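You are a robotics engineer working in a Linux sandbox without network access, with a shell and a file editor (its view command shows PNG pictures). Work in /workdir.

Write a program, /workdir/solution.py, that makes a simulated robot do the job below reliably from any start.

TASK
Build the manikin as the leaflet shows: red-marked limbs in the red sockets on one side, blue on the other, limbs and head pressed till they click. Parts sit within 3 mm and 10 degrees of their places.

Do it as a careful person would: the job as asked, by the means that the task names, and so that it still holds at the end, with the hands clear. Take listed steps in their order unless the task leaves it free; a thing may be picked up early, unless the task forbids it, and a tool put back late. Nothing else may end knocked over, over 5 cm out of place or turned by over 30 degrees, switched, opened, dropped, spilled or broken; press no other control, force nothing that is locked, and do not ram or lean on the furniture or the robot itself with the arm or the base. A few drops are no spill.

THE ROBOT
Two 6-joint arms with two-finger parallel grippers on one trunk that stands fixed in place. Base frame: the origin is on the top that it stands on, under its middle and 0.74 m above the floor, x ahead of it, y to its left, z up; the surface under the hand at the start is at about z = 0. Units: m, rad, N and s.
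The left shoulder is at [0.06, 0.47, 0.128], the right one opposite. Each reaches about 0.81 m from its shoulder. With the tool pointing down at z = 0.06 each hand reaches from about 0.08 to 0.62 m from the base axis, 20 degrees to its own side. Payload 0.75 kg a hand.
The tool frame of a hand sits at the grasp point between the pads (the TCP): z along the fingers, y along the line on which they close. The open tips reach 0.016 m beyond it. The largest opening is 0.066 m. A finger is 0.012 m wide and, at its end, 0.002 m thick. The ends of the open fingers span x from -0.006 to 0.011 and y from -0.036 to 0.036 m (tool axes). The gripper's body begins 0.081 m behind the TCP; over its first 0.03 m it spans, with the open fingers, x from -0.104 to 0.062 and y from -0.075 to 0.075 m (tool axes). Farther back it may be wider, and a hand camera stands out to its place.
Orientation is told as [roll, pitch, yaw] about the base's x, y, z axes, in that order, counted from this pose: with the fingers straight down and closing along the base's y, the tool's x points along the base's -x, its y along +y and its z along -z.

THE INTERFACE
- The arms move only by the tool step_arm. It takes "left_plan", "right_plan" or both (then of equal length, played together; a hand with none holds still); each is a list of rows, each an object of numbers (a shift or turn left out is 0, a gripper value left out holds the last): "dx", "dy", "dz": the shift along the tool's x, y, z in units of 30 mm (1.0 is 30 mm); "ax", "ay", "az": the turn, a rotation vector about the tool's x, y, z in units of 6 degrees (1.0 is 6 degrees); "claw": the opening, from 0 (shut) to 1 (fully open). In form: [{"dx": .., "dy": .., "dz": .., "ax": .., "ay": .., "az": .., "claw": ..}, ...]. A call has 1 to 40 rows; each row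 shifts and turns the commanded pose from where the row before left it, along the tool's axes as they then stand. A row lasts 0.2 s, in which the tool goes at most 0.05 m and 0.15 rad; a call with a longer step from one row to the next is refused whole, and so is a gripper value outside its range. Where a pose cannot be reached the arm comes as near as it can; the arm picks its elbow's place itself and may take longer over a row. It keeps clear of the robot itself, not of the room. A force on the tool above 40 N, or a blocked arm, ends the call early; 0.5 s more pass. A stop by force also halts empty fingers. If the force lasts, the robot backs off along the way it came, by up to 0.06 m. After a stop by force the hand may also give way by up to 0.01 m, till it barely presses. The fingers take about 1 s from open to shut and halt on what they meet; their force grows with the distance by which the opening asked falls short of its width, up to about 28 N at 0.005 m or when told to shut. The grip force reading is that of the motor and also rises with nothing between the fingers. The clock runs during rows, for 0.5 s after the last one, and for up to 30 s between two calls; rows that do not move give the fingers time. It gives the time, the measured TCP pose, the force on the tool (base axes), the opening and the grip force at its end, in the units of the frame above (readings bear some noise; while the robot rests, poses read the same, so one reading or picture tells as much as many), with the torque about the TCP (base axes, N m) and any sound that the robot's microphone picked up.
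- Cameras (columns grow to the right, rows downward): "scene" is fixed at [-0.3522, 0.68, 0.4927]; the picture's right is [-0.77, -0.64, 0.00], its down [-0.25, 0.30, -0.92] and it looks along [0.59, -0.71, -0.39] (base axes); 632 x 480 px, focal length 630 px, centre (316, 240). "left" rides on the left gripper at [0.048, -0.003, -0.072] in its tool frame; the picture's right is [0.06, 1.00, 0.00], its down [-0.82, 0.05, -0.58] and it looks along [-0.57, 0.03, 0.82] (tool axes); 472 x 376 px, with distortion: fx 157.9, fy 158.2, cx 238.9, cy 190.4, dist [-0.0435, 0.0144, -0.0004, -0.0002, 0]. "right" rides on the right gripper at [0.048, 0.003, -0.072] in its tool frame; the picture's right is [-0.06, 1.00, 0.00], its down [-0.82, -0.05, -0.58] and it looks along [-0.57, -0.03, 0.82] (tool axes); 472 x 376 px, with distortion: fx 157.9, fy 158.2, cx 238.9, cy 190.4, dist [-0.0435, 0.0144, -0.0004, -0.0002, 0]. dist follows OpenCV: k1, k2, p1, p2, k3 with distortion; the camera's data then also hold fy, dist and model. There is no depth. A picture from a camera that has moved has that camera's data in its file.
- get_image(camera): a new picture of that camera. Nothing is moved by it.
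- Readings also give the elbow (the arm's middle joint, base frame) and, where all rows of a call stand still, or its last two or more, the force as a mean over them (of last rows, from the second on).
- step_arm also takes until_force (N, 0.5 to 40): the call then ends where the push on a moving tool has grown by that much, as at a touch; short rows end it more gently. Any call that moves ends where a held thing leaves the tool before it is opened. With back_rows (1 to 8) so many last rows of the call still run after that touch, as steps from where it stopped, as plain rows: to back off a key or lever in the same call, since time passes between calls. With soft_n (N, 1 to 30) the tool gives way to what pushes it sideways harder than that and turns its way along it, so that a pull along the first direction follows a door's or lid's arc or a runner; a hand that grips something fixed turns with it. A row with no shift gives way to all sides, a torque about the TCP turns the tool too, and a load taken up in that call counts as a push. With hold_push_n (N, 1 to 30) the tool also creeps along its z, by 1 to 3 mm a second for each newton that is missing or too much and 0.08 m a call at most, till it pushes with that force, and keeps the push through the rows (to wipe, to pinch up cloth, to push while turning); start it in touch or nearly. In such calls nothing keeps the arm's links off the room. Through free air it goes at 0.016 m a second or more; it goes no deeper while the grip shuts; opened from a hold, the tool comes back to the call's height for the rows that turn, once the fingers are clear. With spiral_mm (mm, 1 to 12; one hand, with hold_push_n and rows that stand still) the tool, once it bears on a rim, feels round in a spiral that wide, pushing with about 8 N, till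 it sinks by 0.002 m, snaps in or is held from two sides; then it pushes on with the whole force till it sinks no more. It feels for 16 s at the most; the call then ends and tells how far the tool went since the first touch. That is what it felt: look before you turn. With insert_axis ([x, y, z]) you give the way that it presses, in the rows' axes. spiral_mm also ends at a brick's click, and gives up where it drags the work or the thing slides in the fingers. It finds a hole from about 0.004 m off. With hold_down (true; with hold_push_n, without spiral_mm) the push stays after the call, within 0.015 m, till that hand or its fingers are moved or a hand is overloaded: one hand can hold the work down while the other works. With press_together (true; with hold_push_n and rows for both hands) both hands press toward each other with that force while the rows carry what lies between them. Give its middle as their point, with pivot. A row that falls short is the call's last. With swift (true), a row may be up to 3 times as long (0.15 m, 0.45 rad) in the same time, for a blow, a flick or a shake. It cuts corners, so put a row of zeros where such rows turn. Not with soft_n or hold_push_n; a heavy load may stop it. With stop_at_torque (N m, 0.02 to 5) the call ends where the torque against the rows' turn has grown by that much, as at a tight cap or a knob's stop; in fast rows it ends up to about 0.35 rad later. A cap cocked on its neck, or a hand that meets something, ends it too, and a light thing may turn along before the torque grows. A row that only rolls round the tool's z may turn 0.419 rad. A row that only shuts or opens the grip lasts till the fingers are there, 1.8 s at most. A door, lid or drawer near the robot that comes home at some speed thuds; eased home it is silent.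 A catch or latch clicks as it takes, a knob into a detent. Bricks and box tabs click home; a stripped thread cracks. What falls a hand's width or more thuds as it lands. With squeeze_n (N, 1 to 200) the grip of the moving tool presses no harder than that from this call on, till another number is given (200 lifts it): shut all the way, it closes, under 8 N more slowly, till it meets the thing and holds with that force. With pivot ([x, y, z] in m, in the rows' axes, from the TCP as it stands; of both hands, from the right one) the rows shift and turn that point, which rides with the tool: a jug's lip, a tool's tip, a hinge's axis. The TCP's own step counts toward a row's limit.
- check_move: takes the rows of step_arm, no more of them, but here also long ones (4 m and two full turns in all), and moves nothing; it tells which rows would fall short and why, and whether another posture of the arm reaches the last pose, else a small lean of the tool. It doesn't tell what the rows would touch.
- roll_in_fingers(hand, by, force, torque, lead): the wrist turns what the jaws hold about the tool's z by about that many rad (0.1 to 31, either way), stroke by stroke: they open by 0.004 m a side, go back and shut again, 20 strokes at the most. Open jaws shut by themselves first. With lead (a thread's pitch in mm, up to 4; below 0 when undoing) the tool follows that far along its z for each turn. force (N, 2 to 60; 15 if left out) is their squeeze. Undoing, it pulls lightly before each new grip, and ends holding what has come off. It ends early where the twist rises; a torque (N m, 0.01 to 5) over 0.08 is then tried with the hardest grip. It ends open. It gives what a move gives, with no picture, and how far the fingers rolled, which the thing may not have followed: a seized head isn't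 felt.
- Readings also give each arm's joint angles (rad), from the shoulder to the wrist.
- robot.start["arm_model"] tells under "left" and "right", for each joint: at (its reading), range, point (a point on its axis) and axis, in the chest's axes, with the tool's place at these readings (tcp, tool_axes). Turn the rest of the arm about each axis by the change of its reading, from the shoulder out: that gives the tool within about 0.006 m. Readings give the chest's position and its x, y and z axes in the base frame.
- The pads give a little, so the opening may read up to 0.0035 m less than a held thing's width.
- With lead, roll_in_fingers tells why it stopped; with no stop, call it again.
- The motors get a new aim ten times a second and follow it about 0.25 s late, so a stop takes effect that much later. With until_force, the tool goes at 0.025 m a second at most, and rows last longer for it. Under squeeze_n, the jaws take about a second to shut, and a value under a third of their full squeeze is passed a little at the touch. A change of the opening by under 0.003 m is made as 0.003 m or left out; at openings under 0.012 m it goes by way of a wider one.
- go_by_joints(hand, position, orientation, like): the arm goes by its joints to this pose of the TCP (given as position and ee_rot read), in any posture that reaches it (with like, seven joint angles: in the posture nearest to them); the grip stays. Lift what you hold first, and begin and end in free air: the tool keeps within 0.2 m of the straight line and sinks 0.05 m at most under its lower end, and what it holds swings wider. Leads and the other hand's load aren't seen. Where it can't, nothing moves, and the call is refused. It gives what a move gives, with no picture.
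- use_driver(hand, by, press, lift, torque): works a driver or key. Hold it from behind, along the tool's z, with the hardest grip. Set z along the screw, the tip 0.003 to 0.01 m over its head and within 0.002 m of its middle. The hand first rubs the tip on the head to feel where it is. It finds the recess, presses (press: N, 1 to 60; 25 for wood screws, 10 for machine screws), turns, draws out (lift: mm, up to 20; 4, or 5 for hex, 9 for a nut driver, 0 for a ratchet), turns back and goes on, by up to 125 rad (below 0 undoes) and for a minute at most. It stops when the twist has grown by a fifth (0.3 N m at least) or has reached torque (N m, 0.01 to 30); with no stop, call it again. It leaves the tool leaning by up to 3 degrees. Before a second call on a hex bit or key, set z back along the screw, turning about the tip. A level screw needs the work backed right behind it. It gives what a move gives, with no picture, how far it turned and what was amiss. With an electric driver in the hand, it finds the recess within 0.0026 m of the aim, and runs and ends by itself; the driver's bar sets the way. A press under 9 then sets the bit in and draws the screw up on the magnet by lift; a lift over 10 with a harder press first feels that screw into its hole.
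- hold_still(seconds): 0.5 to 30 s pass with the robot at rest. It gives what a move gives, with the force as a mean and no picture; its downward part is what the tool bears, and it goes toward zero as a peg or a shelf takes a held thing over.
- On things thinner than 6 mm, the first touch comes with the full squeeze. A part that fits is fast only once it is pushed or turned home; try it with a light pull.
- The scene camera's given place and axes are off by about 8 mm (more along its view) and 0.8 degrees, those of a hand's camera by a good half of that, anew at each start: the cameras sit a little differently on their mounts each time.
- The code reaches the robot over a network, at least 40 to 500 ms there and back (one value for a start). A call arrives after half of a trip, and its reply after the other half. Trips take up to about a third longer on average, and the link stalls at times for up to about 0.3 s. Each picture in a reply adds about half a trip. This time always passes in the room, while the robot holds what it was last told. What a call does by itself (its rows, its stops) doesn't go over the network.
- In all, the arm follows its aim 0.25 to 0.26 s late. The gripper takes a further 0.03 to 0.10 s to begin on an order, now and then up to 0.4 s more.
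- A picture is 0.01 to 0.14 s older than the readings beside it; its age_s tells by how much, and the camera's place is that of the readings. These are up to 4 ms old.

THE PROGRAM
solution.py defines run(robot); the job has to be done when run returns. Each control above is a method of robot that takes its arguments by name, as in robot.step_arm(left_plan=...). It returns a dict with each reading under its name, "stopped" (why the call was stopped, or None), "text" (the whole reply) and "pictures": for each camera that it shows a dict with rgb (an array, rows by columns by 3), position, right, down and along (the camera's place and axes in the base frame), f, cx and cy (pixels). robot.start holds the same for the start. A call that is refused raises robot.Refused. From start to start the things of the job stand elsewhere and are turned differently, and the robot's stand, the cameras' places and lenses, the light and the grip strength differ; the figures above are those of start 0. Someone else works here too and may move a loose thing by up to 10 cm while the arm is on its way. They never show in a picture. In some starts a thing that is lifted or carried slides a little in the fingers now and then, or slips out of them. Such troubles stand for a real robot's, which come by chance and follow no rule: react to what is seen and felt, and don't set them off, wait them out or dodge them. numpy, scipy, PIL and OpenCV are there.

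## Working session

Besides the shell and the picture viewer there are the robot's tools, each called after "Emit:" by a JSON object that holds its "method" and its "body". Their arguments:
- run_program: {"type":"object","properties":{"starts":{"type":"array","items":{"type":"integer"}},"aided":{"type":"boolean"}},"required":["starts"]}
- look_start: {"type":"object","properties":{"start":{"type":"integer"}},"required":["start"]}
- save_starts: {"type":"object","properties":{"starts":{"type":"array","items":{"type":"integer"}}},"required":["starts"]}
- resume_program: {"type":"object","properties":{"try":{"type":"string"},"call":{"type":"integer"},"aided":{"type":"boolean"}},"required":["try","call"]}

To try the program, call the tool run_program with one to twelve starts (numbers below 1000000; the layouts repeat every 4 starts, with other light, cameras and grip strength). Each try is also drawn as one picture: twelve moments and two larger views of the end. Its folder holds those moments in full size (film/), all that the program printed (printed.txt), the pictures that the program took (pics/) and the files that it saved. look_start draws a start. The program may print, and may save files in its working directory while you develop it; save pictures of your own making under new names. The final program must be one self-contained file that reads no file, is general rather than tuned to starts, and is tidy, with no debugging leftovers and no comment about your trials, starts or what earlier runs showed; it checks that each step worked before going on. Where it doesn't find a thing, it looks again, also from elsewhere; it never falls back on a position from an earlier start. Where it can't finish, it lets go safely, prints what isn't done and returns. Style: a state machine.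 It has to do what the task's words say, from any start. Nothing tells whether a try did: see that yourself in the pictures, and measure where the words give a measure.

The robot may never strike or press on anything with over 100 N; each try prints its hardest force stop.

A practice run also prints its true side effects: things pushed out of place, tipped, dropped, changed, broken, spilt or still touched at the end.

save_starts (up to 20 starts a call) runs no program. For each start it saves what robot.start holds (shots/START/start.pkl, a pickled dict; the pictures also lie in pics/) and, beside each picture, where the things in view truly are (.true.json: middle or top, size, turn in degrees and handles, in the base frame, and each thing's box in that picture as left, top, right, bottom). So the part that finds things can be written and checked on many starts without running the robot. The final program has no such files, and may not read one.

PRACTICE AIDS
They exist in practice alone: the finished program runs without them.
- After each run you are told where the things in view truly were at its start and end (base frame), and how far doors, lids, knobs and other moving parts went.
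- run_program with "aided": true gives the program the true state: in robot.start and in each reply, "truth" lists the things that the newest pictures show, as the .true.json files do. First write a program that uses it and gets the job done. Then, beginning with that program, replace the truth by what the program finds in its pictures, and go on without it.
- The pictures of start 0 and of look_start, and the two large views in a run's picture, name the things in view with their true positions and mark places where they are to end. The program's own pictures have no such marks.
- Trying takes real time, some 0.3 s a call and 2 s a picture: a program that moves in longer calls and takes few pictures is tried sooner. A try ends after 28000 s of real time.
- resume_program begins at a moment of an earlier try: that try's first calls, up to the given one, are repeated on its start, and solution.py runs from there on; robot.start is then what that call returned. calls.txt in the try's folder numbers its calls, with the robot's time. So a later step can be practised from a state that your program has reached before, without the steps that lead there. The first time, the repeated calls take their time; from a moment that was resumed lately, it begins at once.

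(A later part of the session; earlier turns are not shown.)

```bash
cd /workdir && wc -l src/*.py && cat src/70_job.py
```

```text
  160 src/10_geometry.py
   84 src/15_shapes.py
  133 src/17_models.py
  246 src/20_camera.py
  175 src/25_fit.py
  128 src/27_find.py
  130 src/30_arm.py
  121 src/35_plan.py
  114 src/40_grasp.py
   47 src/45_look.py
  182 src/50_shop.py
  295 src/70_job.py
 1815 total


# ---------------------------------------------------------------- the job, as a state machine

SETBACKS = 10       # how many troubles are borne before giving up
PECKS = 24          # how often a part is tried at its place before all is looked at anew
PUSHES = 4
ON_TABLE = spread_of(2, 0.7, 0.01, 1)
IN_HAND, SWUNG = spread_of(2, 2, 3, 3), spread_of(2, 2, 8, 8)


class Job(Shop):
    """Each state does one step, checks it, and gives the next state."""

    def __init__(self, robot):
        super().__init__(robot)
        self.random = np.random.default_rng(0)
        self.calibrated, self.setbacks = False, 0
        self.checked, self.faults = [], []      # the parts that are done with, and what is amiss with them
        self.tried = []                         # hands with the tool's axes, as they were used on the present part
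        self.name = self.arm = self.grasp = self.way = self.turn = None
        self.pecks = self.pushes = self.heard = 0

    @property
    def part(self):
        return PARTS[self.name]

    def run(self):
        state = self.begin
        while state:
            try:
                state = state()
            except Trouble as trouble:
                state = self.recover(trouble)
        for line in self.faults + [f"the {name} is not in its place" for name in PARTS if name not in self.built]:
            print("Not done:", line)

    def recover(self, trouble):
        print(f"Trouble: {trouble}")
        self.setbacks += 1
        return self.survey if self.setbacks <= SETBACKS else self.finish if self.setbacks <= SETBACKS + 2 else None

    def begin(self):
        for arm in self.arms:
            self.rise(arm)
        self.things["unknown"] = UNKNOWN
        return self.survey

    def survey(self):
        """Looks at the table from all round, and finds what stands on it."""
        for arm in self.arms:
            self.park(arm)
        self.things["unknown"] = UNKNOWN
        jitter = self.random.uniform(-1, 1, (len(OUTLOOKS), 6)) * (self.setbacks > 0)
        views = [view for arm in self.arms if not arm.load for view in self.tour(arm, jitter)]
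        if not self.calibrated:
            self.calibrated = calibrate(views, [arm.rig for arm in self.arms])
            if not self.calibrated:
                raise Trouble("the pictures have too little in common to calibrate the arms")
        missing = self.locate(views)
        if missing:
            raise Trouble(f"not found: {', '.join(missing)}")
        del self.things["unknown"]
        return self.carry if self.hands() else self.check if self.built != self.checked else self.choose

    def uses(self, arm, tool):
        """How often the hand has been tried on the part in about this way."""
        return sum(side == arm.side and norm(rotvec(R.T @ tool[:3, :3])) < 15 * DEG for side, R in self.tried)

    def way_to_place(self, room, grasp, enough=-1.0):
        tools = [(turn, self.place_of(self.name) @ turn @ grasp.tool) for turn in self.part.turns]
        return best_way([(turn, placing(room, tool, grasp.width, self.part.rise)) for turn, tool in tools], enough)

    def choose(self):
        """Finds the hand and the grasp with which the next part can be both taken and placed."""
        if len(self.built) == len(PARTS):
            return self.finish
        self.name, best = list(PARTS)[len(self.built)], 0.0
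        where = self.things[self.name].pose
        rooms = [(arm, Room(arm.rig, self.scene(self.name))) for arm in self.arms]
        for grasp, (arm, room) in product(self.part.grasps(), rooms):
            options = [(turn, picking(room, where @ turn @ grasp.tool, grasp.width)) for turn in self.part.turns]
            turn, way = best_way(options, best + grasp.cost)
            if way.postures is not None:
                cost = grasp.cost + 0.003 * self.uses(arm, where @ turn @ grasp.tool)
                merit = min(way.merit, self.way_to_place(room, grasp, best + cost)[1].merit) - cost
                if merit > best:
                    best, self.arm, self.grasp, self.way = merit, arm, grasp._replace(tool=turn @ grasp.tool), way
        if not best:
            raise Trouble(f"no grasp for the {self.name}")
        return self.reach

    def reach(self):
        """Brings the open fingers round the part, looking at it on the way."""
        arm, thing, views = self.arm, self.things[self.name], []
        self.tried.append((arm.side, (thing.pose @ self.grasp.tool)[:3, :3]))
        self.open(arm, self.grasp.width + PLAY)
        self.bring(arm, self.way.postures[0])
        spread = spread_of(2, 1, 2 if self.name in self.stowed else 0.7, 2)
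        for stop, wide in ((BACK, spread_of(5, 1, 0.7, 5)), (pose(), None)):
            arm.move(thing.pose @ self.grasp.tool @ stop, 0.012)
            views.append(self.look(arm))
            if self.refit(views, {self.name: spread}, wide) or marks_merit(thing, views) < -0.1:
                arm.move(thing.pose @ self.grasp.tool @ BACK, 0.012)
                raise Trouble(f"the {self.name} does not stand as it seemed to")
        arm.settle(thing.pose @ self.grasp.tool, 0.001, 4)
        return self.take

    def take(self):
        """Grips and lifts the part; a limb is drawn from its holder with a light grip, so that its peg doesn't jam."""
        arm, thing, tool = self.arm, self.things[self.name], self.arm.tool
        holder = self.part.holder if self.name in self.stowed else None
        arm.grip(0, squeeze_n=4 if holder else 200)
        if abs(arm.opening + 0.002 - self.grasp.width) < 0.005:
            arm.load, stowed = thing.at(inv(tool) @ thing.pose), self.stowed
            self.stowed = [name for name in stowed if name != self.name]
            arm.move(shifted(arm.tool, UP * 0.022), 0.003)
            arm.grip(0, squeeze_n=200)
            arm.move(shifted(arm.tool, UP * 0.013), 0.005)
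            view, lift = self.look(arm), arm.tool @ inv(tool)
            if self.rising(thing, lift, view) > -0.05 and not (holder and self.rising(self.laden(holder), lift, view) > 0.05):
                self.refit([view], {self.name: IN_HAND}, SWUNG)
                if holder:
                    self.refit([view], {holder: ON_TABLE}, spread_of(6, 0.7, 0.01, 5))
                return self.carry
            arm.move(tool, 0.003)
            arm.load, self.stowed = None, stowed
        arm.grip(self.grasp.width + PLAY)
        arm.move(tool @ BACK)
        raise Trouble(f"the {self.name} has not come away in the fingers")

    def rising(self, thing, lift, view):
        """How much better a thing fits the view if it has risen with the hand than if it has stayed."""
        scene = self.scene(thing.name, *self.borne(thing.name))
        stayed, risen = (search((thing.at(T @ thing.pose), IN_HAND, thing.middle), [view], scene, SWUNG).score for T in (pose(), lift))
        return max(risen, FITS) - max(stayed, FITS)

    def carry(self):
        arm = self.arm
        grasp = self.grasp._replace(tool=inv(arm.load.pose))
        self.turn, self.way = self.way_to_place(Room(arm.rig, self.scene(self.name)), grasp)
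        if self.way.postures is None:
            raise Trouble(f"no way to the place of the {self.name}")
        self.bring(arm, self.way.postures[0])
        self.pecks = self.pushes = 0
        return self.align

    def over(self, height):
        """The tool's pose that holds the part so far above its place."""
        return shifted(self.place_of(self.name) @ self.turn @ inv(self.arm.load.pose), UP * height)

    def offset(self):
        """How far the held part is from its place."""
        return (self.arm.tool @ self.arm.load.pose - self.place_of(self.name))[:3, 3]

    def mouth(self):
        """Where the part first meets its host: a socket's mouth, or the tip of the rod."""
        return self.place_of(self.name)[:3, 3] + UP * (0 if self.part.holder else self.part.rise)

    def fit_joint(self, views, scale, wide=None):
        """Measures the held part and its host; tells whether both show."""
        spreads = {self.name: IN_HAND, "stand": ON_TABLE}
        spreads.setdefault(self.part.host, spread_of(1.5, 1, 1, 3))
        unfit = self.refit(views, {name: scale * spread for name, spread in spreads.items()}, wide, self.mouth())
        return self.name not in unfit and len(unfit) < len(spreads) - 1

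    def align(self):
        """Holds the part over its place, while the other hand's camera looks from two sides."""
        arm, part = self.arm, self.part
        arm.move(self.over(part.rise + 0.008))
        view = self.look(arm)
        target, elevations = (self.mouth() + UP * 0.002, (25, 40, 55)) if part.holder else (self.mouth() - UP * 0.004, (8, 20, 32))
        later = [thing for q in self.way.postures[1:] for thing in arm_things(arm.rig, q, self.grasp.width + SLACK)]
        if not self.fit_joint([view] + self.spy(self.other(arm), target, elevations, [view.pose[:3, 3]], later), 1, SWUNG):
            raise Trouble(f"the {self.name} or its place does not show")
        stops = placing(Room(arm.rig, self.scene(self.name)), self.over(0), self.grasp.width, part.rise)
        if clear_way(stops, -1.0).postures is None:
            raise Trouble(f"the {self.name} is held too far askew")
        return self.insert

    def insert(self):
        """One try at lowering the part onto the rod or into the socket; later tries aim farther from the middle."""
        arm, part = self.arm, self.part
        self.pecks += 1
        if self.pecks > PECKS:
            raise Trouble(f"the {self.name} does not go in")
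        arm.settle(self.over(part.rise + 0.006), 0.0015, 2)
        for _ in range(2):
            arm.settle(self.over(part.rise + 0.003), 0.0008, 4)
            if not self.fit_joint([self.look(each) for each in self.arms], 0.3):
                break
            if norm(self.offset()[:2]) < 0.0008:
                break
        aside = rot(UP * 2.4 * self.pecks) @ (0.0006 * np.sqrt(self.pecks - 1), 0, 0)
        arm.settle(shifted(self.over(part.rise + 0.002), aside), 0.0007, 6)
        self.heard, height = len(self.sounds), part.rise + 0.002
        while height > 0 and self.offset()[2] - height < part.give and arm.force[2] < 22:
            height = max(0.0, height - (0.004 if height > part.rise - 0.014 else 0.02))
            arm.move(shifted(self.over(height), aside * (height > part.rise - 0.008)), 0.004, touching=True)
        return self.press if self.has_entered() else self.withdraw

    def has_clicked(self):
        return any("snap" in sound or "click" in sound for sound in self.sounds[self.heard:])

    def has_entered(self):
        if self.part.clicks and not self.has_clicked():       # it may have slid or swung in the fingers instead
            self.fit_joint([self.look(arm) for arm in self.arms], 0.7, spread_of(1, 4, 6, 1))
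        depth = self.part.rise - self.offset()[2]
        return self.has_clicked() or (depth > 0.0035 and norm(self.offset()[:2]) < 0.003 + 0.1 * depth)

    def withdraw(self):
        arm = self.arm
        arm.move(shifted(arm.tool, UP * (self.part.rise + 0.007 - self.offset()[2])), 0.005, touching=True)
        return self.insert if self.pecks % 3 else self.align

    def press(self):
        """Presses the held part down, the harder the less it gives."""
        arm, part, force = self.arm, self.part, 4
        seated, point = shifted(arm.tool, -UP * self.offset()[2]), self.place_of(self.name)[:3, 3]
        while force <= part.firm and not self.has_clicked() and self.offset()[2] > (-0.003 if part.clicks else 0.001):
            height = self.offset()[2]
            q = arm.rig.solve(shifted(seated, UP * max(0.0, height - 0.008)), arm.q)
            if q is None or not arm.lean(q, point, force):
                break
            force += 3 * (self.offset()[2] > height - 0.002)
        return self.release if self.has_entered() else self.withdraw

    def release(self):
        arm = self.arm
        arm.lean(arm.q, arm.tool[:3, 3], 0)
        arm.load, self.things[self.name].pose = None, self.place_of(self.name) @ self.turn
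        self.built.append(self.name)
        arm.grip(self.grasp.width + SLACK)
        arm.move(arm.tool @ BACK)
        return self.check

    def check(self):
        """Makes sure that the part sits in its place and, if it should, has clicked."""
        part, thing = self.part, self.things[self.name]
        spreads = {self.name: spread_of(1, 3, 1, 3), "stand": ON_TABLE}
        views = [self.look(arm) for arm in self.arms]
        if self.name in self.refit(views, spreads) and not self.has_clicked():
            self.park(self.arm)
            views += self.spy(self.other(self.arm), apply(thing.pose, np.array(part.push[0]) / 1000) + UP * 0.005, (8, 20, 32))
            if self.name in self.refit(views, spreads) and part.clicks:
                self.built.remove(self.name)
                raise Trouble(f"the {self.name} has not stayed in its place")
        place = self.place_of(self.name)
        if not (self.has_clicked() if part.clicks else (thing.pose - place)[2, 3] < 0.0025):
            if self.pushes < PUSHES:
                return self.push
            self.faults.append(f"the {self.name} is not pressed home")
        thing.pose = flat_pose(*place[:3, 3], bearing(thing.pose[:3, 0]))
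        self.checked.append(self.name)
        self.tried = []
        return self.choose

    def push(self):
        """Presses the part home with the tips of the shut fingers."""
        thing, options = self.things[self.name], []
        self.pushes += 1
        for arm in self.arms:
            room = Room(arm.rig, self.scene()).having(0)
            options += [((arm, tool), [(room, shifted(thing.pose @ tool, UP * height)) for height in (0.03, 0.012)])
                        for tool in self.part.pushes() if not self.uses(arm, thing.pose @ tool)]
        label, way = best_way(options, 0.0)
        if way.postures is None:
            return self.check
        arm, tool = label
        self.tried.append((arm.side, (thing.pose @ tool)[:3, :3]))
        self.open(arm, 0)
        self.bring(arm, way.postures[0])
        self.refit([self.look(arm)], {self.name: spread_of(1, 2, 1, 1), "stand": ON_TABLE})
        arm.settle(shifted(thing.pose @ tool, UP * 0.006), 0.0012, 3)
        home = shifted(thing.pose @ tool, UP * (self.place_of(self.name) - thing.pose)[2, 3])
        arm.move(home, 0.003, touching=True)
        q, point = arm.rig.solve(home, arm.q), apply(thing.pose, np.array(self.part.push[0]) / 1000)
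        for force in range(6, 40 if self.part.clicks else 15, 4):
            if q is None or self.has_clicked() or (arm.tool - home)[2, 3] < -0.008 or not arm.lean(q, point, force):
                break
        arm.lean(arm.q, point, 0)
        arm.move(shifted(home, UP * 0.03))
        self.arm = arm
        return self.check

    def finish(self):
        """Takes the hands clear, and lays aside what one of them may still hold."""
        for arm in self.arms:
            self.park(arm)
            if arm.load:
                tool, arm.load = arm.tool, arm.load.at(arm.tool @ arm.load.pose)


def run(robot):
    Job(robot).run()
```

```bash
cd /workdir && cat src/50_shop.py && cat src/45_look.py
```

```text
# ---------------------------------------------------------------- what is known, and the moves that rely on it

SEARCH_ORDER = ("leaflet", "stand", "red holder", "blue holder", "chest", "pelvis", "waist", "head", "neck",
                "red leg", "blue leg", "red arm", "blue arm")


class Shop:
    """The two arms and the things around them."""

    def __init__(self, robot):
        self.sounds = []
        self.arms = [Arm(robot, side, self.sounds) for side in SIDES]
        self.things = {name: Thing(name, shape, pose(-UP), 0.012 if name == "leaflet" else 0.004) for name, shape in SHAPES.items()}
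        self.things["trunk"] = Thing("trunk", TRUNK, pose(), 0.012)
        self.built, self.stowed = [], list(STOWED)
        for name, where in STOWED.items():
            self.things[name].pose = self.things[PARTS[name].holder].pose @ where

    def other(self, arm):
        return self.arms[1 - self.arms.index(arm)]

    def hands(self):
        return {arm.load.name: arm for arm in self.arms if arm.load}

    def standing(self):
        """The names of what stands on the table by itself."""
        return [name for name in SEARCH_ORDER if name not in [*self.built, *self.stowed, *self.hands()]]

    def scene(self, *left_out):
        loads = {name: arm.load.at(arm.tool @ arm.load.pose) for name, arm in self.hands().items()}
        return [thing for name, thing in {**self.things, **loads}.items() if name not in left_out]

    def obstacles(self, arm):
        other = self.other(arm)
        return self.scene(arm.load and arm.load.name) + arm_things(other.rig, other.q, other.opening)

    def room(self, arm, more=()):
        return Room(arm.rig, [*self.obstacles(arm), *more]).having(arm.opening, arm.load)

    def borne(self, name):
        """The names of the parts that stand on a thing."""
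        return self.built if name == "stand" else [limb for limb in self.stowed if PARTS[limb].holder == name]

    def laden(self, name, left_out=()):
        """A thing together with what it bears."""
        return joined(self.things[name], [self.things[part] for part in self.borne(name) if part not in left_out])

    def put(self, name, where):
        """Notes a thing's pose; what it bears goes with it."""
        change = where @ inv(self.things[name].pose)
        for part in self.borne(name):
            self.things[part].pose = change @ self.things[part].pose
        self.things[name].pose = where

    def place_of(self, name):
        return self.things[PARTS[name].host].pose @ PARTS[name].place

    def look(self, arm):
        view, other = arm.look(), self.other(arm)
        view.other_arm = arm_things(other.rig, other.q, other.opening)
        return view

    def locate(self, views):
        """Finds anew all that stands on the table; gives the names of what doesn't show."""
        field, missing = Field(views), []
        for name in self.standing():
            self.put(name, pose())
            found = field.find(self.laden(name))
            self.put(name, found.pose if found.score > FOUND else pose(-UP))
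            if found.score > FOUND:
                field.claim(self.laden(name))
            else:
                missing.append(name)
        return missing

    def refit(self, views, spreads, wide=None, focus=None):
        """Corrects the poses of the named things, which may be in a hand; gives the names of those that don't fit.

        The first of them is searched for within the wide spread, if there is one.
        """
        guesses, hands = [], self.hands()
        for name, spread in spreads.items():
            if name in hands:
                arm = hands[name]
                guesses.append((arm.load.at(arm.tool @ arm.load.pose), spread, inv(arm.load.pose)[:3, 3]))
            else:
                guesses.append((self.laden(name, spreads), spread, np.zeros(3)))
        scene = self.scene(*spreads, *(part for name in spreads for part in self.borne(name)))
        if wide is not None:
            found = search(guesses[0], views, scene + [guess[0] for guess in guesses[1:]], wide)
            guesses[0] = (guesses[0][0].at(found.pose), *guesses[0][1:])
        fits = dict(zip(spreads, fit(guesses, views, scene, focus=focus)))
        for name in sorted((name for name in fits if fits[name].score > FITS), key=lambda name: name in PARTS):
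            if name in hands:
                hands[name].load.pose = inv(hands[name].tool) @ fits[name].pose
            else:
                self.put(name, fits[name].pose)
        return [name for name in fits if fits[name].score <= FITS]

    def watch(self):
        """Looks whether all things still stand where they stood."""
        views = [self.look(arm) for arm in self.arms]
        for name in self.standing():
            if name != "leaflet" and any(has_moved(self.things[name], view, self.scene(name)) for view in views):
                raise Trouble(f"the {name} has been moved")

    def travel(self, arm, q, watchful=False):
        """Takes the arm to these joint readings on a free way; tells whether it got there."""
        goal = arm.rig.tool(q)
        for _ in range(3):
            room = self.room(arm)
            corners = room.route(room.porch(arm.q), room.porch(q))
            if corners is None:
                return False
            path = arm.legs([arm.q, corners[0]], 0.012) + arm.legs(corners, 0.035) + arm.legs([corners[-1], q], 0.012)
            near = next((i for i, step in enumerate(path) if norm((arm.rig.tool(step) - goal)[:3, 3]) < 0.15), 0)
            for piece, last in ((path[:near], False), (path[near:], True)) if watchful and near else [(path, True)]:
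                if watchful:
                    self.watch()
                if not arm.follow(piece, touching=not last):
                    break
            if arm.reply["stopped"]:
                raise Trouble(f"the {arm.side} arm has met something")
            if norm(gap(goal, arm.tool) * (1, 1, 1, 0.2, 0.2, 0.2)) < 0.02 and np.abs(arm.q - q).max() < 0.2:
                return True
        return False

    def rise(self, arm):
        """Lifts the hand straight out of the things, leaning it towards its shoulder as far as the reach demands."""
        tool = arm.tool
        axis = np.cross(unit((tool[:3, 3] - arm.chain.points[1]) * (1, 1, 0)), UP)
        for lean in np.arange(0, 61, 10) * DEG if tool[2, 3] < 0.335 else []:
            path = arm.line(nudged(tool, np.r_[0, 0, 0.345 - tool[2, 3], axis * lean]), 0.02)
            if path is not None:
                arm.follow(path)
                break

    def park(self, arm):
        q = arm.rig.postures(outlook(arm.rig, *ASIDE))[0]
        if np.abs(arm.q - q).max() > 0.15 and not self.travel(arm, q):
            raise Trouble(f"the {arm.side} arm finds no way aside")

    def bring(self, arm, q):
        """Travels watchfully, with the other arm out of the way."""
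        self.park(self.other(arm))
        if not self.travel(arm, q, watchful=True):
            raise Trouble(f"the {arm.side} arm finds no free way")

    def open(self, arm, opening):
        """Sets the empty fingers, where there is room for that."""
        if abs(arm.opening - opening) > 0.003:
            room = self.room(arm)
            if min(room.having(width).clearance(arm.q) for width in np.linspace(arm.opening, opening, 5)) < 0.004:
                self.travel(arm, room.porch(arm.q))
                if room.having(opening).clearance(arm.q) < 0.004:
                    self.park(arm)
            arm.grip(opening)

    def tour(self, arm, jitter):
        """Views from all the outlooks."""
        views = []
        self.open(arm, FULL_OPENING)
        for place in OUTLOOKS + jitter * np.array([0.03, 0.03, 0, 15, 8, 15]):
            if any(self.travel(arm, q) for q in arm.rig.postures(outlook(arm.rig, *place))[:1]):
                arm.send([{}])
                views.append(self.look(arm))
        self.park(arm)
        return views

    def spy(self, arm, target, elevations, eyes=(), keep_clear=()):
        """Up to two close views of a point, from directions that cross."""
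        self.open(arm, FULL_OPENING)
        points, views = target + loft([(0, 0.005)], sides=6), []
        for _ in range(2):
            options = viewpoints(arm, self.room(arm, keep_clear), points, self.obstacles(arm), (0.115, 0.15, 0.2), elevations,
                                 [view.pose[:3, 3] for view in views] or eyes)
            if any(self.travel(arm, q) for q in islice(options, 4)):
                arm.send([{}])
                views.append(self.look(arm))
        return views


# ---------------------------------------------------------------- choosing where to look from

# Places of the left hand above all things, with its heading, tilt and spin; the right hand takes their mirror images.
OUTLOOKS = ((0.28, 0.22, 0.35, -140, -10, 0), (0.40, 0.34, 0.35, -170, -10, 0), (0.42, 0.50, 0.35, -80, 10, 0),
            (0.48, 0.44, 0.35, -90, 40, 40), (0.30, 0.46, 0.35, -70, 70, 40), (0.36, 0.48, 0.38, -20, 70, 20),
            (0.24, 0.36, 0.35, -70, 30, 60), (0.22, 0.10, 0.36, -50, 30, 0), (0.06, 0.10, 0.35, 60, -10, 40),
            (0.06, 0.04, 0.35, -30, 60, -60), (0.06, 0.08, 0.35, -40, 10, -40), (0.06, 0.30, 0.35, -60, 20, -20))
ASIDE = (0.36, 0.49, 0.35, -100, 10, 0)
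UNKNOWN = Thing("unknown", solids((cuboid((120, 620), (-330, 330), (0, 300)), "paper")), pose(), 0.015)


def outlook(rig, x, y, z, heading, tilt, spin):
    mirror = 1 if rig.side == "left" else -1
    return pose((x, mirror * y, z), aim(mirror * heading * DEG, tilt * DEG) @ rot(UP * mirror * spin * DEG))


def looking(rig, eye, target, swing=0.0):
    """The tool pose whose camera stands at the eye and sees the target clear of the fingers."""
    line = target - eye
    R = aim(bearing(line) + swing, np.arctan2(norm(line[:2]), -line[2]) - 12 * DEG)
    return pose(eye - R @ rig.mount[:3, 3], R)


def unhidden(eye, points, things):
    """Which of the points can be seen from the eye."""
    depth, seen = norm(points - eye), np.ones(len(points), bool)
    for thing in things:
        origin, rays = apply(inv(thing.pose), eye), unit(points - eye) @ thing.pose[:3, :3]
        for solid in thing.solids:
            seen &= solid.entry(origin, rays) > depth - 0.002
    return seen


def viewpoints(arm, room, points, things, distances, elevations, other_eyes=()):
    """Joint readings from which the points show, best first: near, unhidden, and across the other lines of sight."""
    target, found = points.mean(0), []
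    for distance, elevation, azimuth in product(distances, np.array(elevations) * DEG, np.arange(0, 360, 15) * DEG):
        line = np.r_[np.cos(elevation) * np.array([np.cos(azimuth), np.sin(azimuth)]), np.sin(elevation)]
        eye = target + distance * line
        across = min([min(norm(np.cross(line, unit(other - target))), 0.85) for other in other_eyes], default=1)
        options = [(q, swing) for swing in (0, -0.5, 0.5) for q in arm.rig.postures(looking(arm.rig, eye, target, swing))
                   if abs(q[4]) > 0.25 and across > 0.3]
        worth = across * np.sqrt(distances[0] / distance) * unhidden(eye, points, things).mean() ** 2 if options else 0
        found += [(worth - 0.1 * np.abs(q - arm.q) @ SWEEP - 0.2 * abs(swing), q) for q, swing in options if worth > 0.15]
    return (q for _, q in sorted(found, key=lambda entry: -entry[0]) if room.clearance(q) > 0.013)
```

```bash
cd /workdir && cat src/30_arm.py src/35_plan.py src/40_grasp.py
```

```text
# ---------------------------------------------------------------- moving an arm

FULL_OPENING = 0.066
STIFFNESS = np.array([90, 205, 220, 45, 95, 30])        # of each joint, in N m a radian
FRICTION = np.array([0.25, 0.33, 0.42, 0.15, 0.12, 0.22]) * DEG       # how far each joint trails its aim


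def step_row(A, B):
    step = inv(A) @ B
    values = np.r_[step[:3, 3] / 0.03, rotvec(step[:3, :3]) / (6 * DEG)]
    return dict(zip(("dx", "dy", "dz", "ax", "ay", "az"), map(float, values)))


def eased(steps):
    """Shares of a way that is so many full steps long, with short steps at both ends."""
    count = int(np.ceil(steps)) + min(3, int(2 * steps))
    speeds = np.minimum(np.minimum(np.arange(1, count + 1), np.arange(count, 0, -1)), 2.5) if count else np.ones(1)
    return np.cumsum(speeds) / speeds.sum()


class Arm:
    """Moves one arm along paths of joint readings, making up for its sag and friction."""

    def __init__(self, robot, side, sounds):
        self.robot, self.side, self.sounds = robot, side, sounds
        self.rig = Rig(robot.start, side)
        self.chain = self.rig.chain
        self.lag = np.zeros(6)      # how far the joints' aim leads them, beyond their sag
        self.load = None            # the thing in the fingers, posed in the tool's frame
        self.read(robot.start)
        self.goal = self.q          # where the arm would stand if nothing held it

    def read(self, reply):
        self.reply = reply
        self.q = np.array(reply[self.side + "_joint angles"])[self.chain.used]
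        self.opening = reply[self.side + "_gripper_width"]
        self.force = np.array(reply[self.side + "_ft_force"])

    @property
    def tool(self):
        return self.rig.tool(self.q)

    def sag(self, q):
        T, points, axes = self.chain.forward(q)
        levers = np.cross(axes, T[:3, 3] - 0.12 * T[:3, 2] - points)[:, 2]
        return levers * (0, 0.036, 0.029, 0.09, 0.035, 0)

    def call(self, control, **arguments):
        try:
            reply = control(**arguments)
        except self.robot.Refused as refusal:
            raise Trouble(f"the {self.side} arm refuses: {refusal}")
        self.sounds += [line for line in reply["text"].splitlines() if line.startswith("heard")]
        return reply

    def send(self, rows, **options):
        """Plays rows; tells whether all of them were played."""
        self.read(self.call(self.robot.step_arm, **{self.side + "_plan": rows}, **options))
        if self.load and self.opening < 0.006:
            lost, self.load, self.goal = self.load, None, self.q
            raise Trouble(f"the {lost.name} has slipped out of the fingers")
        return not self.reply["stopped"] and "out of reach" not in self.reply["text"]

    def follow(self, path, touching=False):
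        """Passes one set of joint readings a row; tells whether all the rows were played.

        In free air the next move starts from where the arm has got to; in touch, from where it was sent.
        """
        for first in range(0, len(path), 38):
            before = self.goal
            aims = [before + self.sag(before) + self.lag]
            for q in path[first:first + 38]:
                self.lag = np.clip(self.lag + q - before, -FRICTION, FRICTION)
                aims.append(q + self.sag(q) + self.lag)
                before = q
            poses = [self.chain.forward(q)[0] for q in aims]
            done = self.send([step_row(a, b) for a, b in zip(poses, poses[1:])] + [{}])
            self.goal = before if done and touching else self.q
            if not done:
                return False
        return True

    def line(self, target, step):
        """Joint readings along the straight way to the target, or None."""
        q = self.goal
        start, path = self.rig.tool(q), []
        way = gap(target, start)
        for share in eased(max(norm(way[:3]) / step, norm(way[3:]) / min(0.12, 5 * step))):
            q = self.rig.solve(between(start, target, share), q)
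            if q is None:
                return None
            path.append(q)
        return path

    def move(self, target, step=0.01, touching=False):
        path = self.line(target, step)
        return path is not None and self.follow(path, touching)

    def legs(self, corners, step):
        """Joint readings along straight ways from corner to corner, easing in and out of each."""
        path = []
        for start, goal in zip(corners, corners[1:]):
            tools = [self.rig.tool(q) for q in np.linspace(start, goal, 9)]
            ways = np.array([gap(a, b) for a, b in zip(tools, tools[1:])])
            pace = max(8 * norm(ways[:, :3]).max() / step, 8 * norm(ways[:, 3:]).max() / 0.12, np.abs(goal - start).max() / 0.16)
            path += [start + share * (goal - start) for share in eased(pace) if pace]
        return path

    def settle(self, target, tolerance=0.0007, tries=6):
        """Creeps up on a pose nearby; gives the distance that is left."""
        for turn in range(tries + 1):
            miss = gap(target, self.tool)
            left = max(norm(miss[:3] * (1, 1, 0.6)), 0.05 * norm(miss[3:]))
            if left < tolerance * (1 + 0.1 * turn) or turn == tries or not self.move(target):
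                return left

    def lean(self, q, point, force):
        """Aims so far beyond these joint readings that the hand presses straight down on a point with that force."""
        _, points, axes = self.rig.true.forward(q)
        goal = q + np.cross(axes, point - points) @ (-force * UP) / STIFFNESS
        return self.follow(np.linspace(self.goal, goal, int(np.abs(goal - self.goal).max() / 0.04) + 3)[1:], True)

    def grip(self, opening, **options):
        self.send([{"claw": float(np.clip(opening / FULL_OPENING, 0, 1))}, {}], **options)

    def look(self):
        picture = self.call(self.robot.get_image, camera=self.side)["pictures"][self.side]
        return View(picture, self.rig, self.q, self.opening)


# ---------------------------------------------------------------- keeping clear

LINK_RADII = (0.075, 0.06, 0.04, 0.04)      # pedestal, upper arm, forearm, wrist
SWEEP = np.array([0.6, 0.6, 0.5, 0.25, 0.25, 0.12])       # how far each joint swings the hand, in m a radian
WIDE = 0.04     # clearances are not told beyond this
ROOMY = 0.015   # room enough for an arm on its way
AMPLE = 0.01    # room enough for fingers that are placed with care


def link_ends(rig, q):
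    tool, points, _ = rig.true.forward(q)
    return tool, np.array([points[1] * (1, 1, 0), points[1], points[2], points[4], tool[:3, 3] - 0.15 * tool[:3, 2]])


def arm_things(rig, q, opening):
    """A whole arm as things that are in the way."""
    tool, ends = link_ends(rig, q)
    links = [Solid(np.vstack([ball(a, radius), ball(b, radius)])[::5], "robot")
             for a, b, radius in zip(ends, ends[1:], LINK_RADII)]
    return hand_things(tool, opening) + [Thing("camera", HAND_CAMERA, tool, 0.012), Thing("arm", links, pose(), 0.02)]


class Room:
    """The space that one arm has, with its fingers at some opening and perhaps a load (posed in the tool's frame)."""

    def __init__(self, rig, things):
        self.rig, self.hand, self.opening = rig, [], 0.0
        self.points = np.vstack([apply(thing.pose, thing.skin()) for thing in things])
        self.tree = cKDTree(self.points)

    def having(self, opening, load=None):
        room = copy(self)
        room.hand = [(T, solid, 0.0) for T in finger_poses(opening) for solid in FINGER]
        room.hand += [(pose(), solid, 0.003) for solid in PALM + HAND_CAMERA]
        room.hand += [(load.pose, solid, 0.0) for solid in load.solids] if load else []
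        room.opening = opening
        return room

    def hand_clearance(self, tool, extra=()):
        near = self.points[self.tree.query_ball_point(apply(tool, (0, 0, -0.04)), 0.17 + WIDE, return_sorted=False)]
        least = WIDE
        for T, solid, pad in self.hand:
            T = tool @ T
            offsets = near - apply(T, solid.middle)
            close = near[np.einsum("ij,ij->i", offsets, offsets) < (solid.radius + pad + least) ** 2]
            height = (solid.vertices @ T[2, :3]).min() + T[2, 3] - pad
            least = min(least, 4 * height, height + 0.006)      # the table is where it is thought to be
            if len(close):
                least = min(least, solid.distance((close - T[:3, 3]) @ T[:3, :3]).min() - pad)
            for centres, radius in extra:
                least = min(least, solid.distance((centres - T[:3, 3]) @ T[:3, :3]).min() - radius)
        return least

    def clearance(self, q):
        tool, ends = link_ends(self.rig, q)
        balls = [np.linspace(a, b, n) for a, b, n in zip(ends, ends[1:], (3, 7, 9, 3))]
        least = min(norm(balls[3][:, None] - balls[i]).min() - LINK_RADII[i] - LINK_RADII[3] for i in (0, 1))
        least = min(least, norm((ends[3] - ends[1])[:2]) - 0.08)     # over its own shoulder the wrist is hard to steer
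        for centres, radius in zip(balls[1:], LINK_RADII[1:]):
            distance = self.tree.query(centres, distance_upper_bound=radius + WIDE + 0.01)[0]
            least = min(least, distance.min() - radius - 0.008, centres[:, 2].min() - radius - 0.008)
        if norm(tool[:3, 3]) < 0.22:        # the robot refuses to bring its fingers near its trunk, as it reckons them
            for finger in hand_things(self.rig.chain.forward(q)[0], self.opening)[:2]:
                least = min(least, 2 * (norm(apply(finger.pose, finger.skin())[:, :2]).min() - 0.064))
        return min(least, self.hand_clearance(tool, list(zip(balls[:2], LINK_RADII))))

    def porch(self, q):
        """The joint readings with the most room that a short straight way from these leads to, without getting tighter."""
        tool, here = self.rig.tool(q), self.clearance(q)
        back, best = -tool[:3, 2], (here, q)
        for direction in unit([UP, back, UP + back, back * (1, 1, 0)]) if here < ROOMY else []:
            step = q
            for distance in np.arange(0.01, 0.085, 0.01):
                step = self.rig.solve(shifted(tool, distance * direction), step)
                room = -1 if step is None else self.clearance(step)
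                if room < here - 0.001:
                    break
                best = max(best, (min(room, ROOMY + 0.004) - 0.02 * distance, step), key=lambda entry: entry[0])
        return best[1]

    def reach(self, start, goal, margin):
        """How much of the straight way between two joint readings keeps the margin, as a share."""
        length, share, good = max(np.abs(goal - start) @ SWEEP, 1e-6), 0.0, 0.0
        while True:
            q = start + share * (goal - start)
            spare = self.clearance(q) - margin(q)
            if spare < 0 or share == 1:
                return good if spare < 0 else 1.0
            good, share = share, min(1.0, share + (1.5 * spare + 0.008) / length)

    def route(self, start, goal):
        """Corners of a free way between two joint readings, or None; two random trees grow till they meet."""
        ends = [(q, self.clearance(q) - 0.001) for q in (start, goal)]

        def margin(q):
            return min(ROOMY, *(least + 0.05 * np.abs(q - end) @ SWEEP for end, least in ends))

        if self.reach(start, goal, margin) == 1:
            return [start, goal]
        random = np.random.default_rng(0)
        trees = [[[start]], [[goal]]]

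        def grow(tree, towards):
            way = min(tree, key=lambda way: np.abs(way[-1] - towards) @ SWEEP)
            share = self.reach(way[-1], towards, margin)
            tree.append(way + [way[-1] + share * (towards - way[-1])])
            return share

        for turn in range(240):
            this, that = trees[turn % 2], trees[1 - turn % 2]
            towards = start + random.random() * (goal - start) + random.normal(size=6) * (0.25 + turn / 300)
            if grow(this, np.clip(towards + (0, -0.25, -0.1, 0, 0, 0), *self.rig.limits.T)) > 0 and grow(that, this[-1][-1]) == 1:
                way, corners = trees[0][-1] + trees[1][-1][-2::-1], [start]
                while len(way) > 1:
                    far = next(i for i in range(len(way) - 1, 0, -1) if i == 1 or self.reach(way[0], way[i], margin) == 1)
                    way = way[far:]
                    corners.append(way[0])
                return corners
        return None


# ---------------------------------------------------------------- choosing a grasp

# Ways to hold a part, in millimetres and degrees: a point between the pads, the part's width there, how far up the pads
# that point lies, the fingers' headings and tilts about an axis of the part, and what clearance it is worth to avoid them.
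Hold = namedtuple("Hold", "point width depth headings tilts cost axis", defaults=(0, UP))
Grasp = namedtuple("Grasp", "tool width cost")      # the tool's pose in the part's frame, and the width between the pads
Way = namedtuple("Way", "merit postures")


class Part:
    """How a part is taken and where it goes, in millimetres and degrees."""

    def __init__(self, host, place, rise, holds, push, firm=16, give=9, clicks=False, holder=None, round_=False):
        self.host, self.place = host, pose(np.array(place) / 1000)      # the place is in the host's frame
        self.rise = rise / 1000         # how far above its place it is just free
        self.holds = holds
        self.push = push                # a point to push on, how far the fingers reach over it, and their tilts
        self.firm = firm                # how many newtons it can be pressed with while it is held
        self.give = give / 1000         # how far the arm may be held back before the part counts as blocked
        self.clicks, self.holder = clicks, holder
        self.turns = [pose(rotation=rot(UP * a * DEG)) for a in (range(0, 360, 15) if round_ else [0])]

    def grasps(self):
        for point, width, depth, headings, tilts, cost, axis in self.holds:
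            for heading, tilt in product(headings, tilts):
                R = rot(np.cross(UP, unit(axis))) @ aim(heading * DEG, tilt * DEG)
                yield Grasp(pose((point - R @ (4, 0, depth)) / 1000, R), width / 1000, cost / 1000)

    def pushes(self):
        """Tool poses, in the part's frame, at which the underside of the shut fingers lies on it."""
        point, over, tilts = self.push
        for heading, tilt in product(AROUND, tilts):
            R = aim(heading * DEG, tilt * DEG)
            yield pose((point - R @ (10 + 0.19 * over, 0, 16 - over)) / 1000, R)


AROUND = range(0, 360, 10)
IN_BEND = [*range(74, 135, 10), *range(254, 315, 10)]       # across its bend the pads would swing the blue leg round
BLUE_KNEE = Hold((-4.3, -6.4, 74.5), 18, 9, IN_BEND, (45, 52, 60, 68), axis=(-15, 7, 113))
ON_FOOT = ((0, -9, 8.7), 0, (30, 40, 50, 60))
PARTS = {       # in the order of the leaflet
    "red leg": Part("stand", (-19.4, -4.5, 19.5), 12, [Hold((0.4, 2.9, 72), 18, 10, AROUND, (52, 60, 68, 76))],
                    ON_FOOT, firm=22, clicks=True, holder="red holder"),
    "blue leg": Part("stand", (34.1, -12.6, 19.5), 12, [BLUE_KNEE, BLUE_KNEE._replace(headings=AROUND, cost=4)],
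                     ON_FOOT, firm=22, clicks=True, holder="blue holder"),
    "pelvis": Part("stand", (0, 0, 160.5), 136.5, [Hold((0, 0, 15), 39, 7, (0, 180), range(42, 62, 3))],
                   ((14, 0, 32), 0, (40, 60))),
    "waist": Part("stand", (0, 0, 193), 104, [Hold((0, 0, 11), 34, 9, [0], (35, 42, 50))],
                  ((11, 0, 18), 0, (40, 60)), round_=True),
    "chest": Part("stand", (0, 0, 211), 86, [Hold((0, 0, 38), 42, 6, (0, 180), range(15, 65, 2))],
                  ((11, 0, 57), 0, (40, 60))),
    "neck": Part("stand", (0, 0, 269), 28, [Hold((0, 0, 10), 20, 10, [0], (20, 28, 36))],
                 ((8, 0, 15), 0, (40, 60)), round_=True),
    "head": Part("stand", (0, 0, 284), 13, [Hold((0, 0, 23), 33, 7, [0], (20, 30, 40, 50))],
                 ((0, 0, 40), 12, [79]), firm=4, clicks=True, round_=True),
    "blue arm": Part("chest", (33.1, 0, 43), 14.5, [Hold((8.5, -1.7, 11), 19, 9, range(160, 201, 5), range(20, 71, 10))],
                     ((8.5, -1.7, 19.1), 7, [79]), firm=10, give=6, clicks=True, holder="blue holder"),
    "red arm": Part("chest", (-33.1, 0, 43), 14.5, [Hold((-2, -0.8, 11), 19, 9, range(-20, 21, 5), range(70, 101, 5))],
                    ((-2, -0.8, 19.3), 7, [79]), give=6, clicks=True, holder="red holder"),
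}
STOWED = {"red leg": pose((0.045, 0, 0.02)), "blue leg": pose((-0.045, 0, 0.02), rot((0, -0.04, 0))),       # in their holders
          "red arm": pose((-0.04, 0, 0.105), rot((0, -0.02, 0))), "blue arm": pose((0.04, 0, 0.105), rot((0, 0.02, 0)))}
PLAY = 0.018        # how much wider than a part the fingers come at it
SLACK = 0.005       # how much wider than a part the fingers leave it
BACK = pose((0, 0, -0.045))
NO_WAY = Way(-1.0, None)


def clear_way(stops, enough):
    """The better way through (room, tool pose) stops, if all are clear and its merit is enough.

    The merit is the least clearance, less something for joints that are near a limit or a dead point.
    """
    best, rig = NO_WAY, stops[0][0].rig
    options = [rig.postures(tool) for _, tool in stops]
    for q in sorted(options[0], key=lambda q: abs(q[3])) if all(options) else []:
        way = [q]
        for choices in options[1:]:
            way.append(min(choices, key=lambda q: np.abs(q - way[-1]).max()))
        way = np.array(way)
        bend, leeway = np.abs(way[:, 4]).min(), np.minimum(way - rig.limits[:, 0], rig.limits[:, 1] - way).min()
        if bend < 0.15 or np.abs(np.diff(way, axis=0)).max() > 0.8:
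            continue
        cost = 0.0002 * abs(q[3]) + 0.003 * max(0.0, 0.7 - bend) + 0.02 * max(0.0, 0.2 - leeway)
        least, needed = AMPLE, max(0.0, enough + cost, best.merit + cost)
        for (room, _), q in zip(stops, way):
            least = min(least, room.clearance(q)) if least > needed else least
        if least > needed:
            best = Way(least - cost, way)
    return best


def best_way(options, enough=-1.0):
    """Of several (label, stops), the label and the way with the most merit."""
    best = None, NO_WAY
    for label, stops in options:
        way = clear_way(stops, max(enough, best[1].merit))
        best = (label, way) if way.merit > best[1].merit else best
    return best


def picking(room, tool, width):
    """Stops of taking a part, in a room without that part."""
    around, holding = room.having(width + PLAY), room.having(width)
    return [(around, tool @ BACK), (around, between(tool, tool @ BACK, 0.5)), (around, tool), (holding, shifted(tool, UP * 0.035))]


def placing(room, tool, width, rise):
    """Stops of lowering a part to its place and leaving it, in a room without that part."""
    around, holding = room.having(width + SLACK), room.having(width)
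    return ([(holding, shifted(tool, UP * height)) for height in np.linspace(rise + 0.015, 0.005, int(rise / 0.03) + 2)]
            + [(around, between(tool, tool @ BACK, share)) for share in (0, 0.5, 1)])
```

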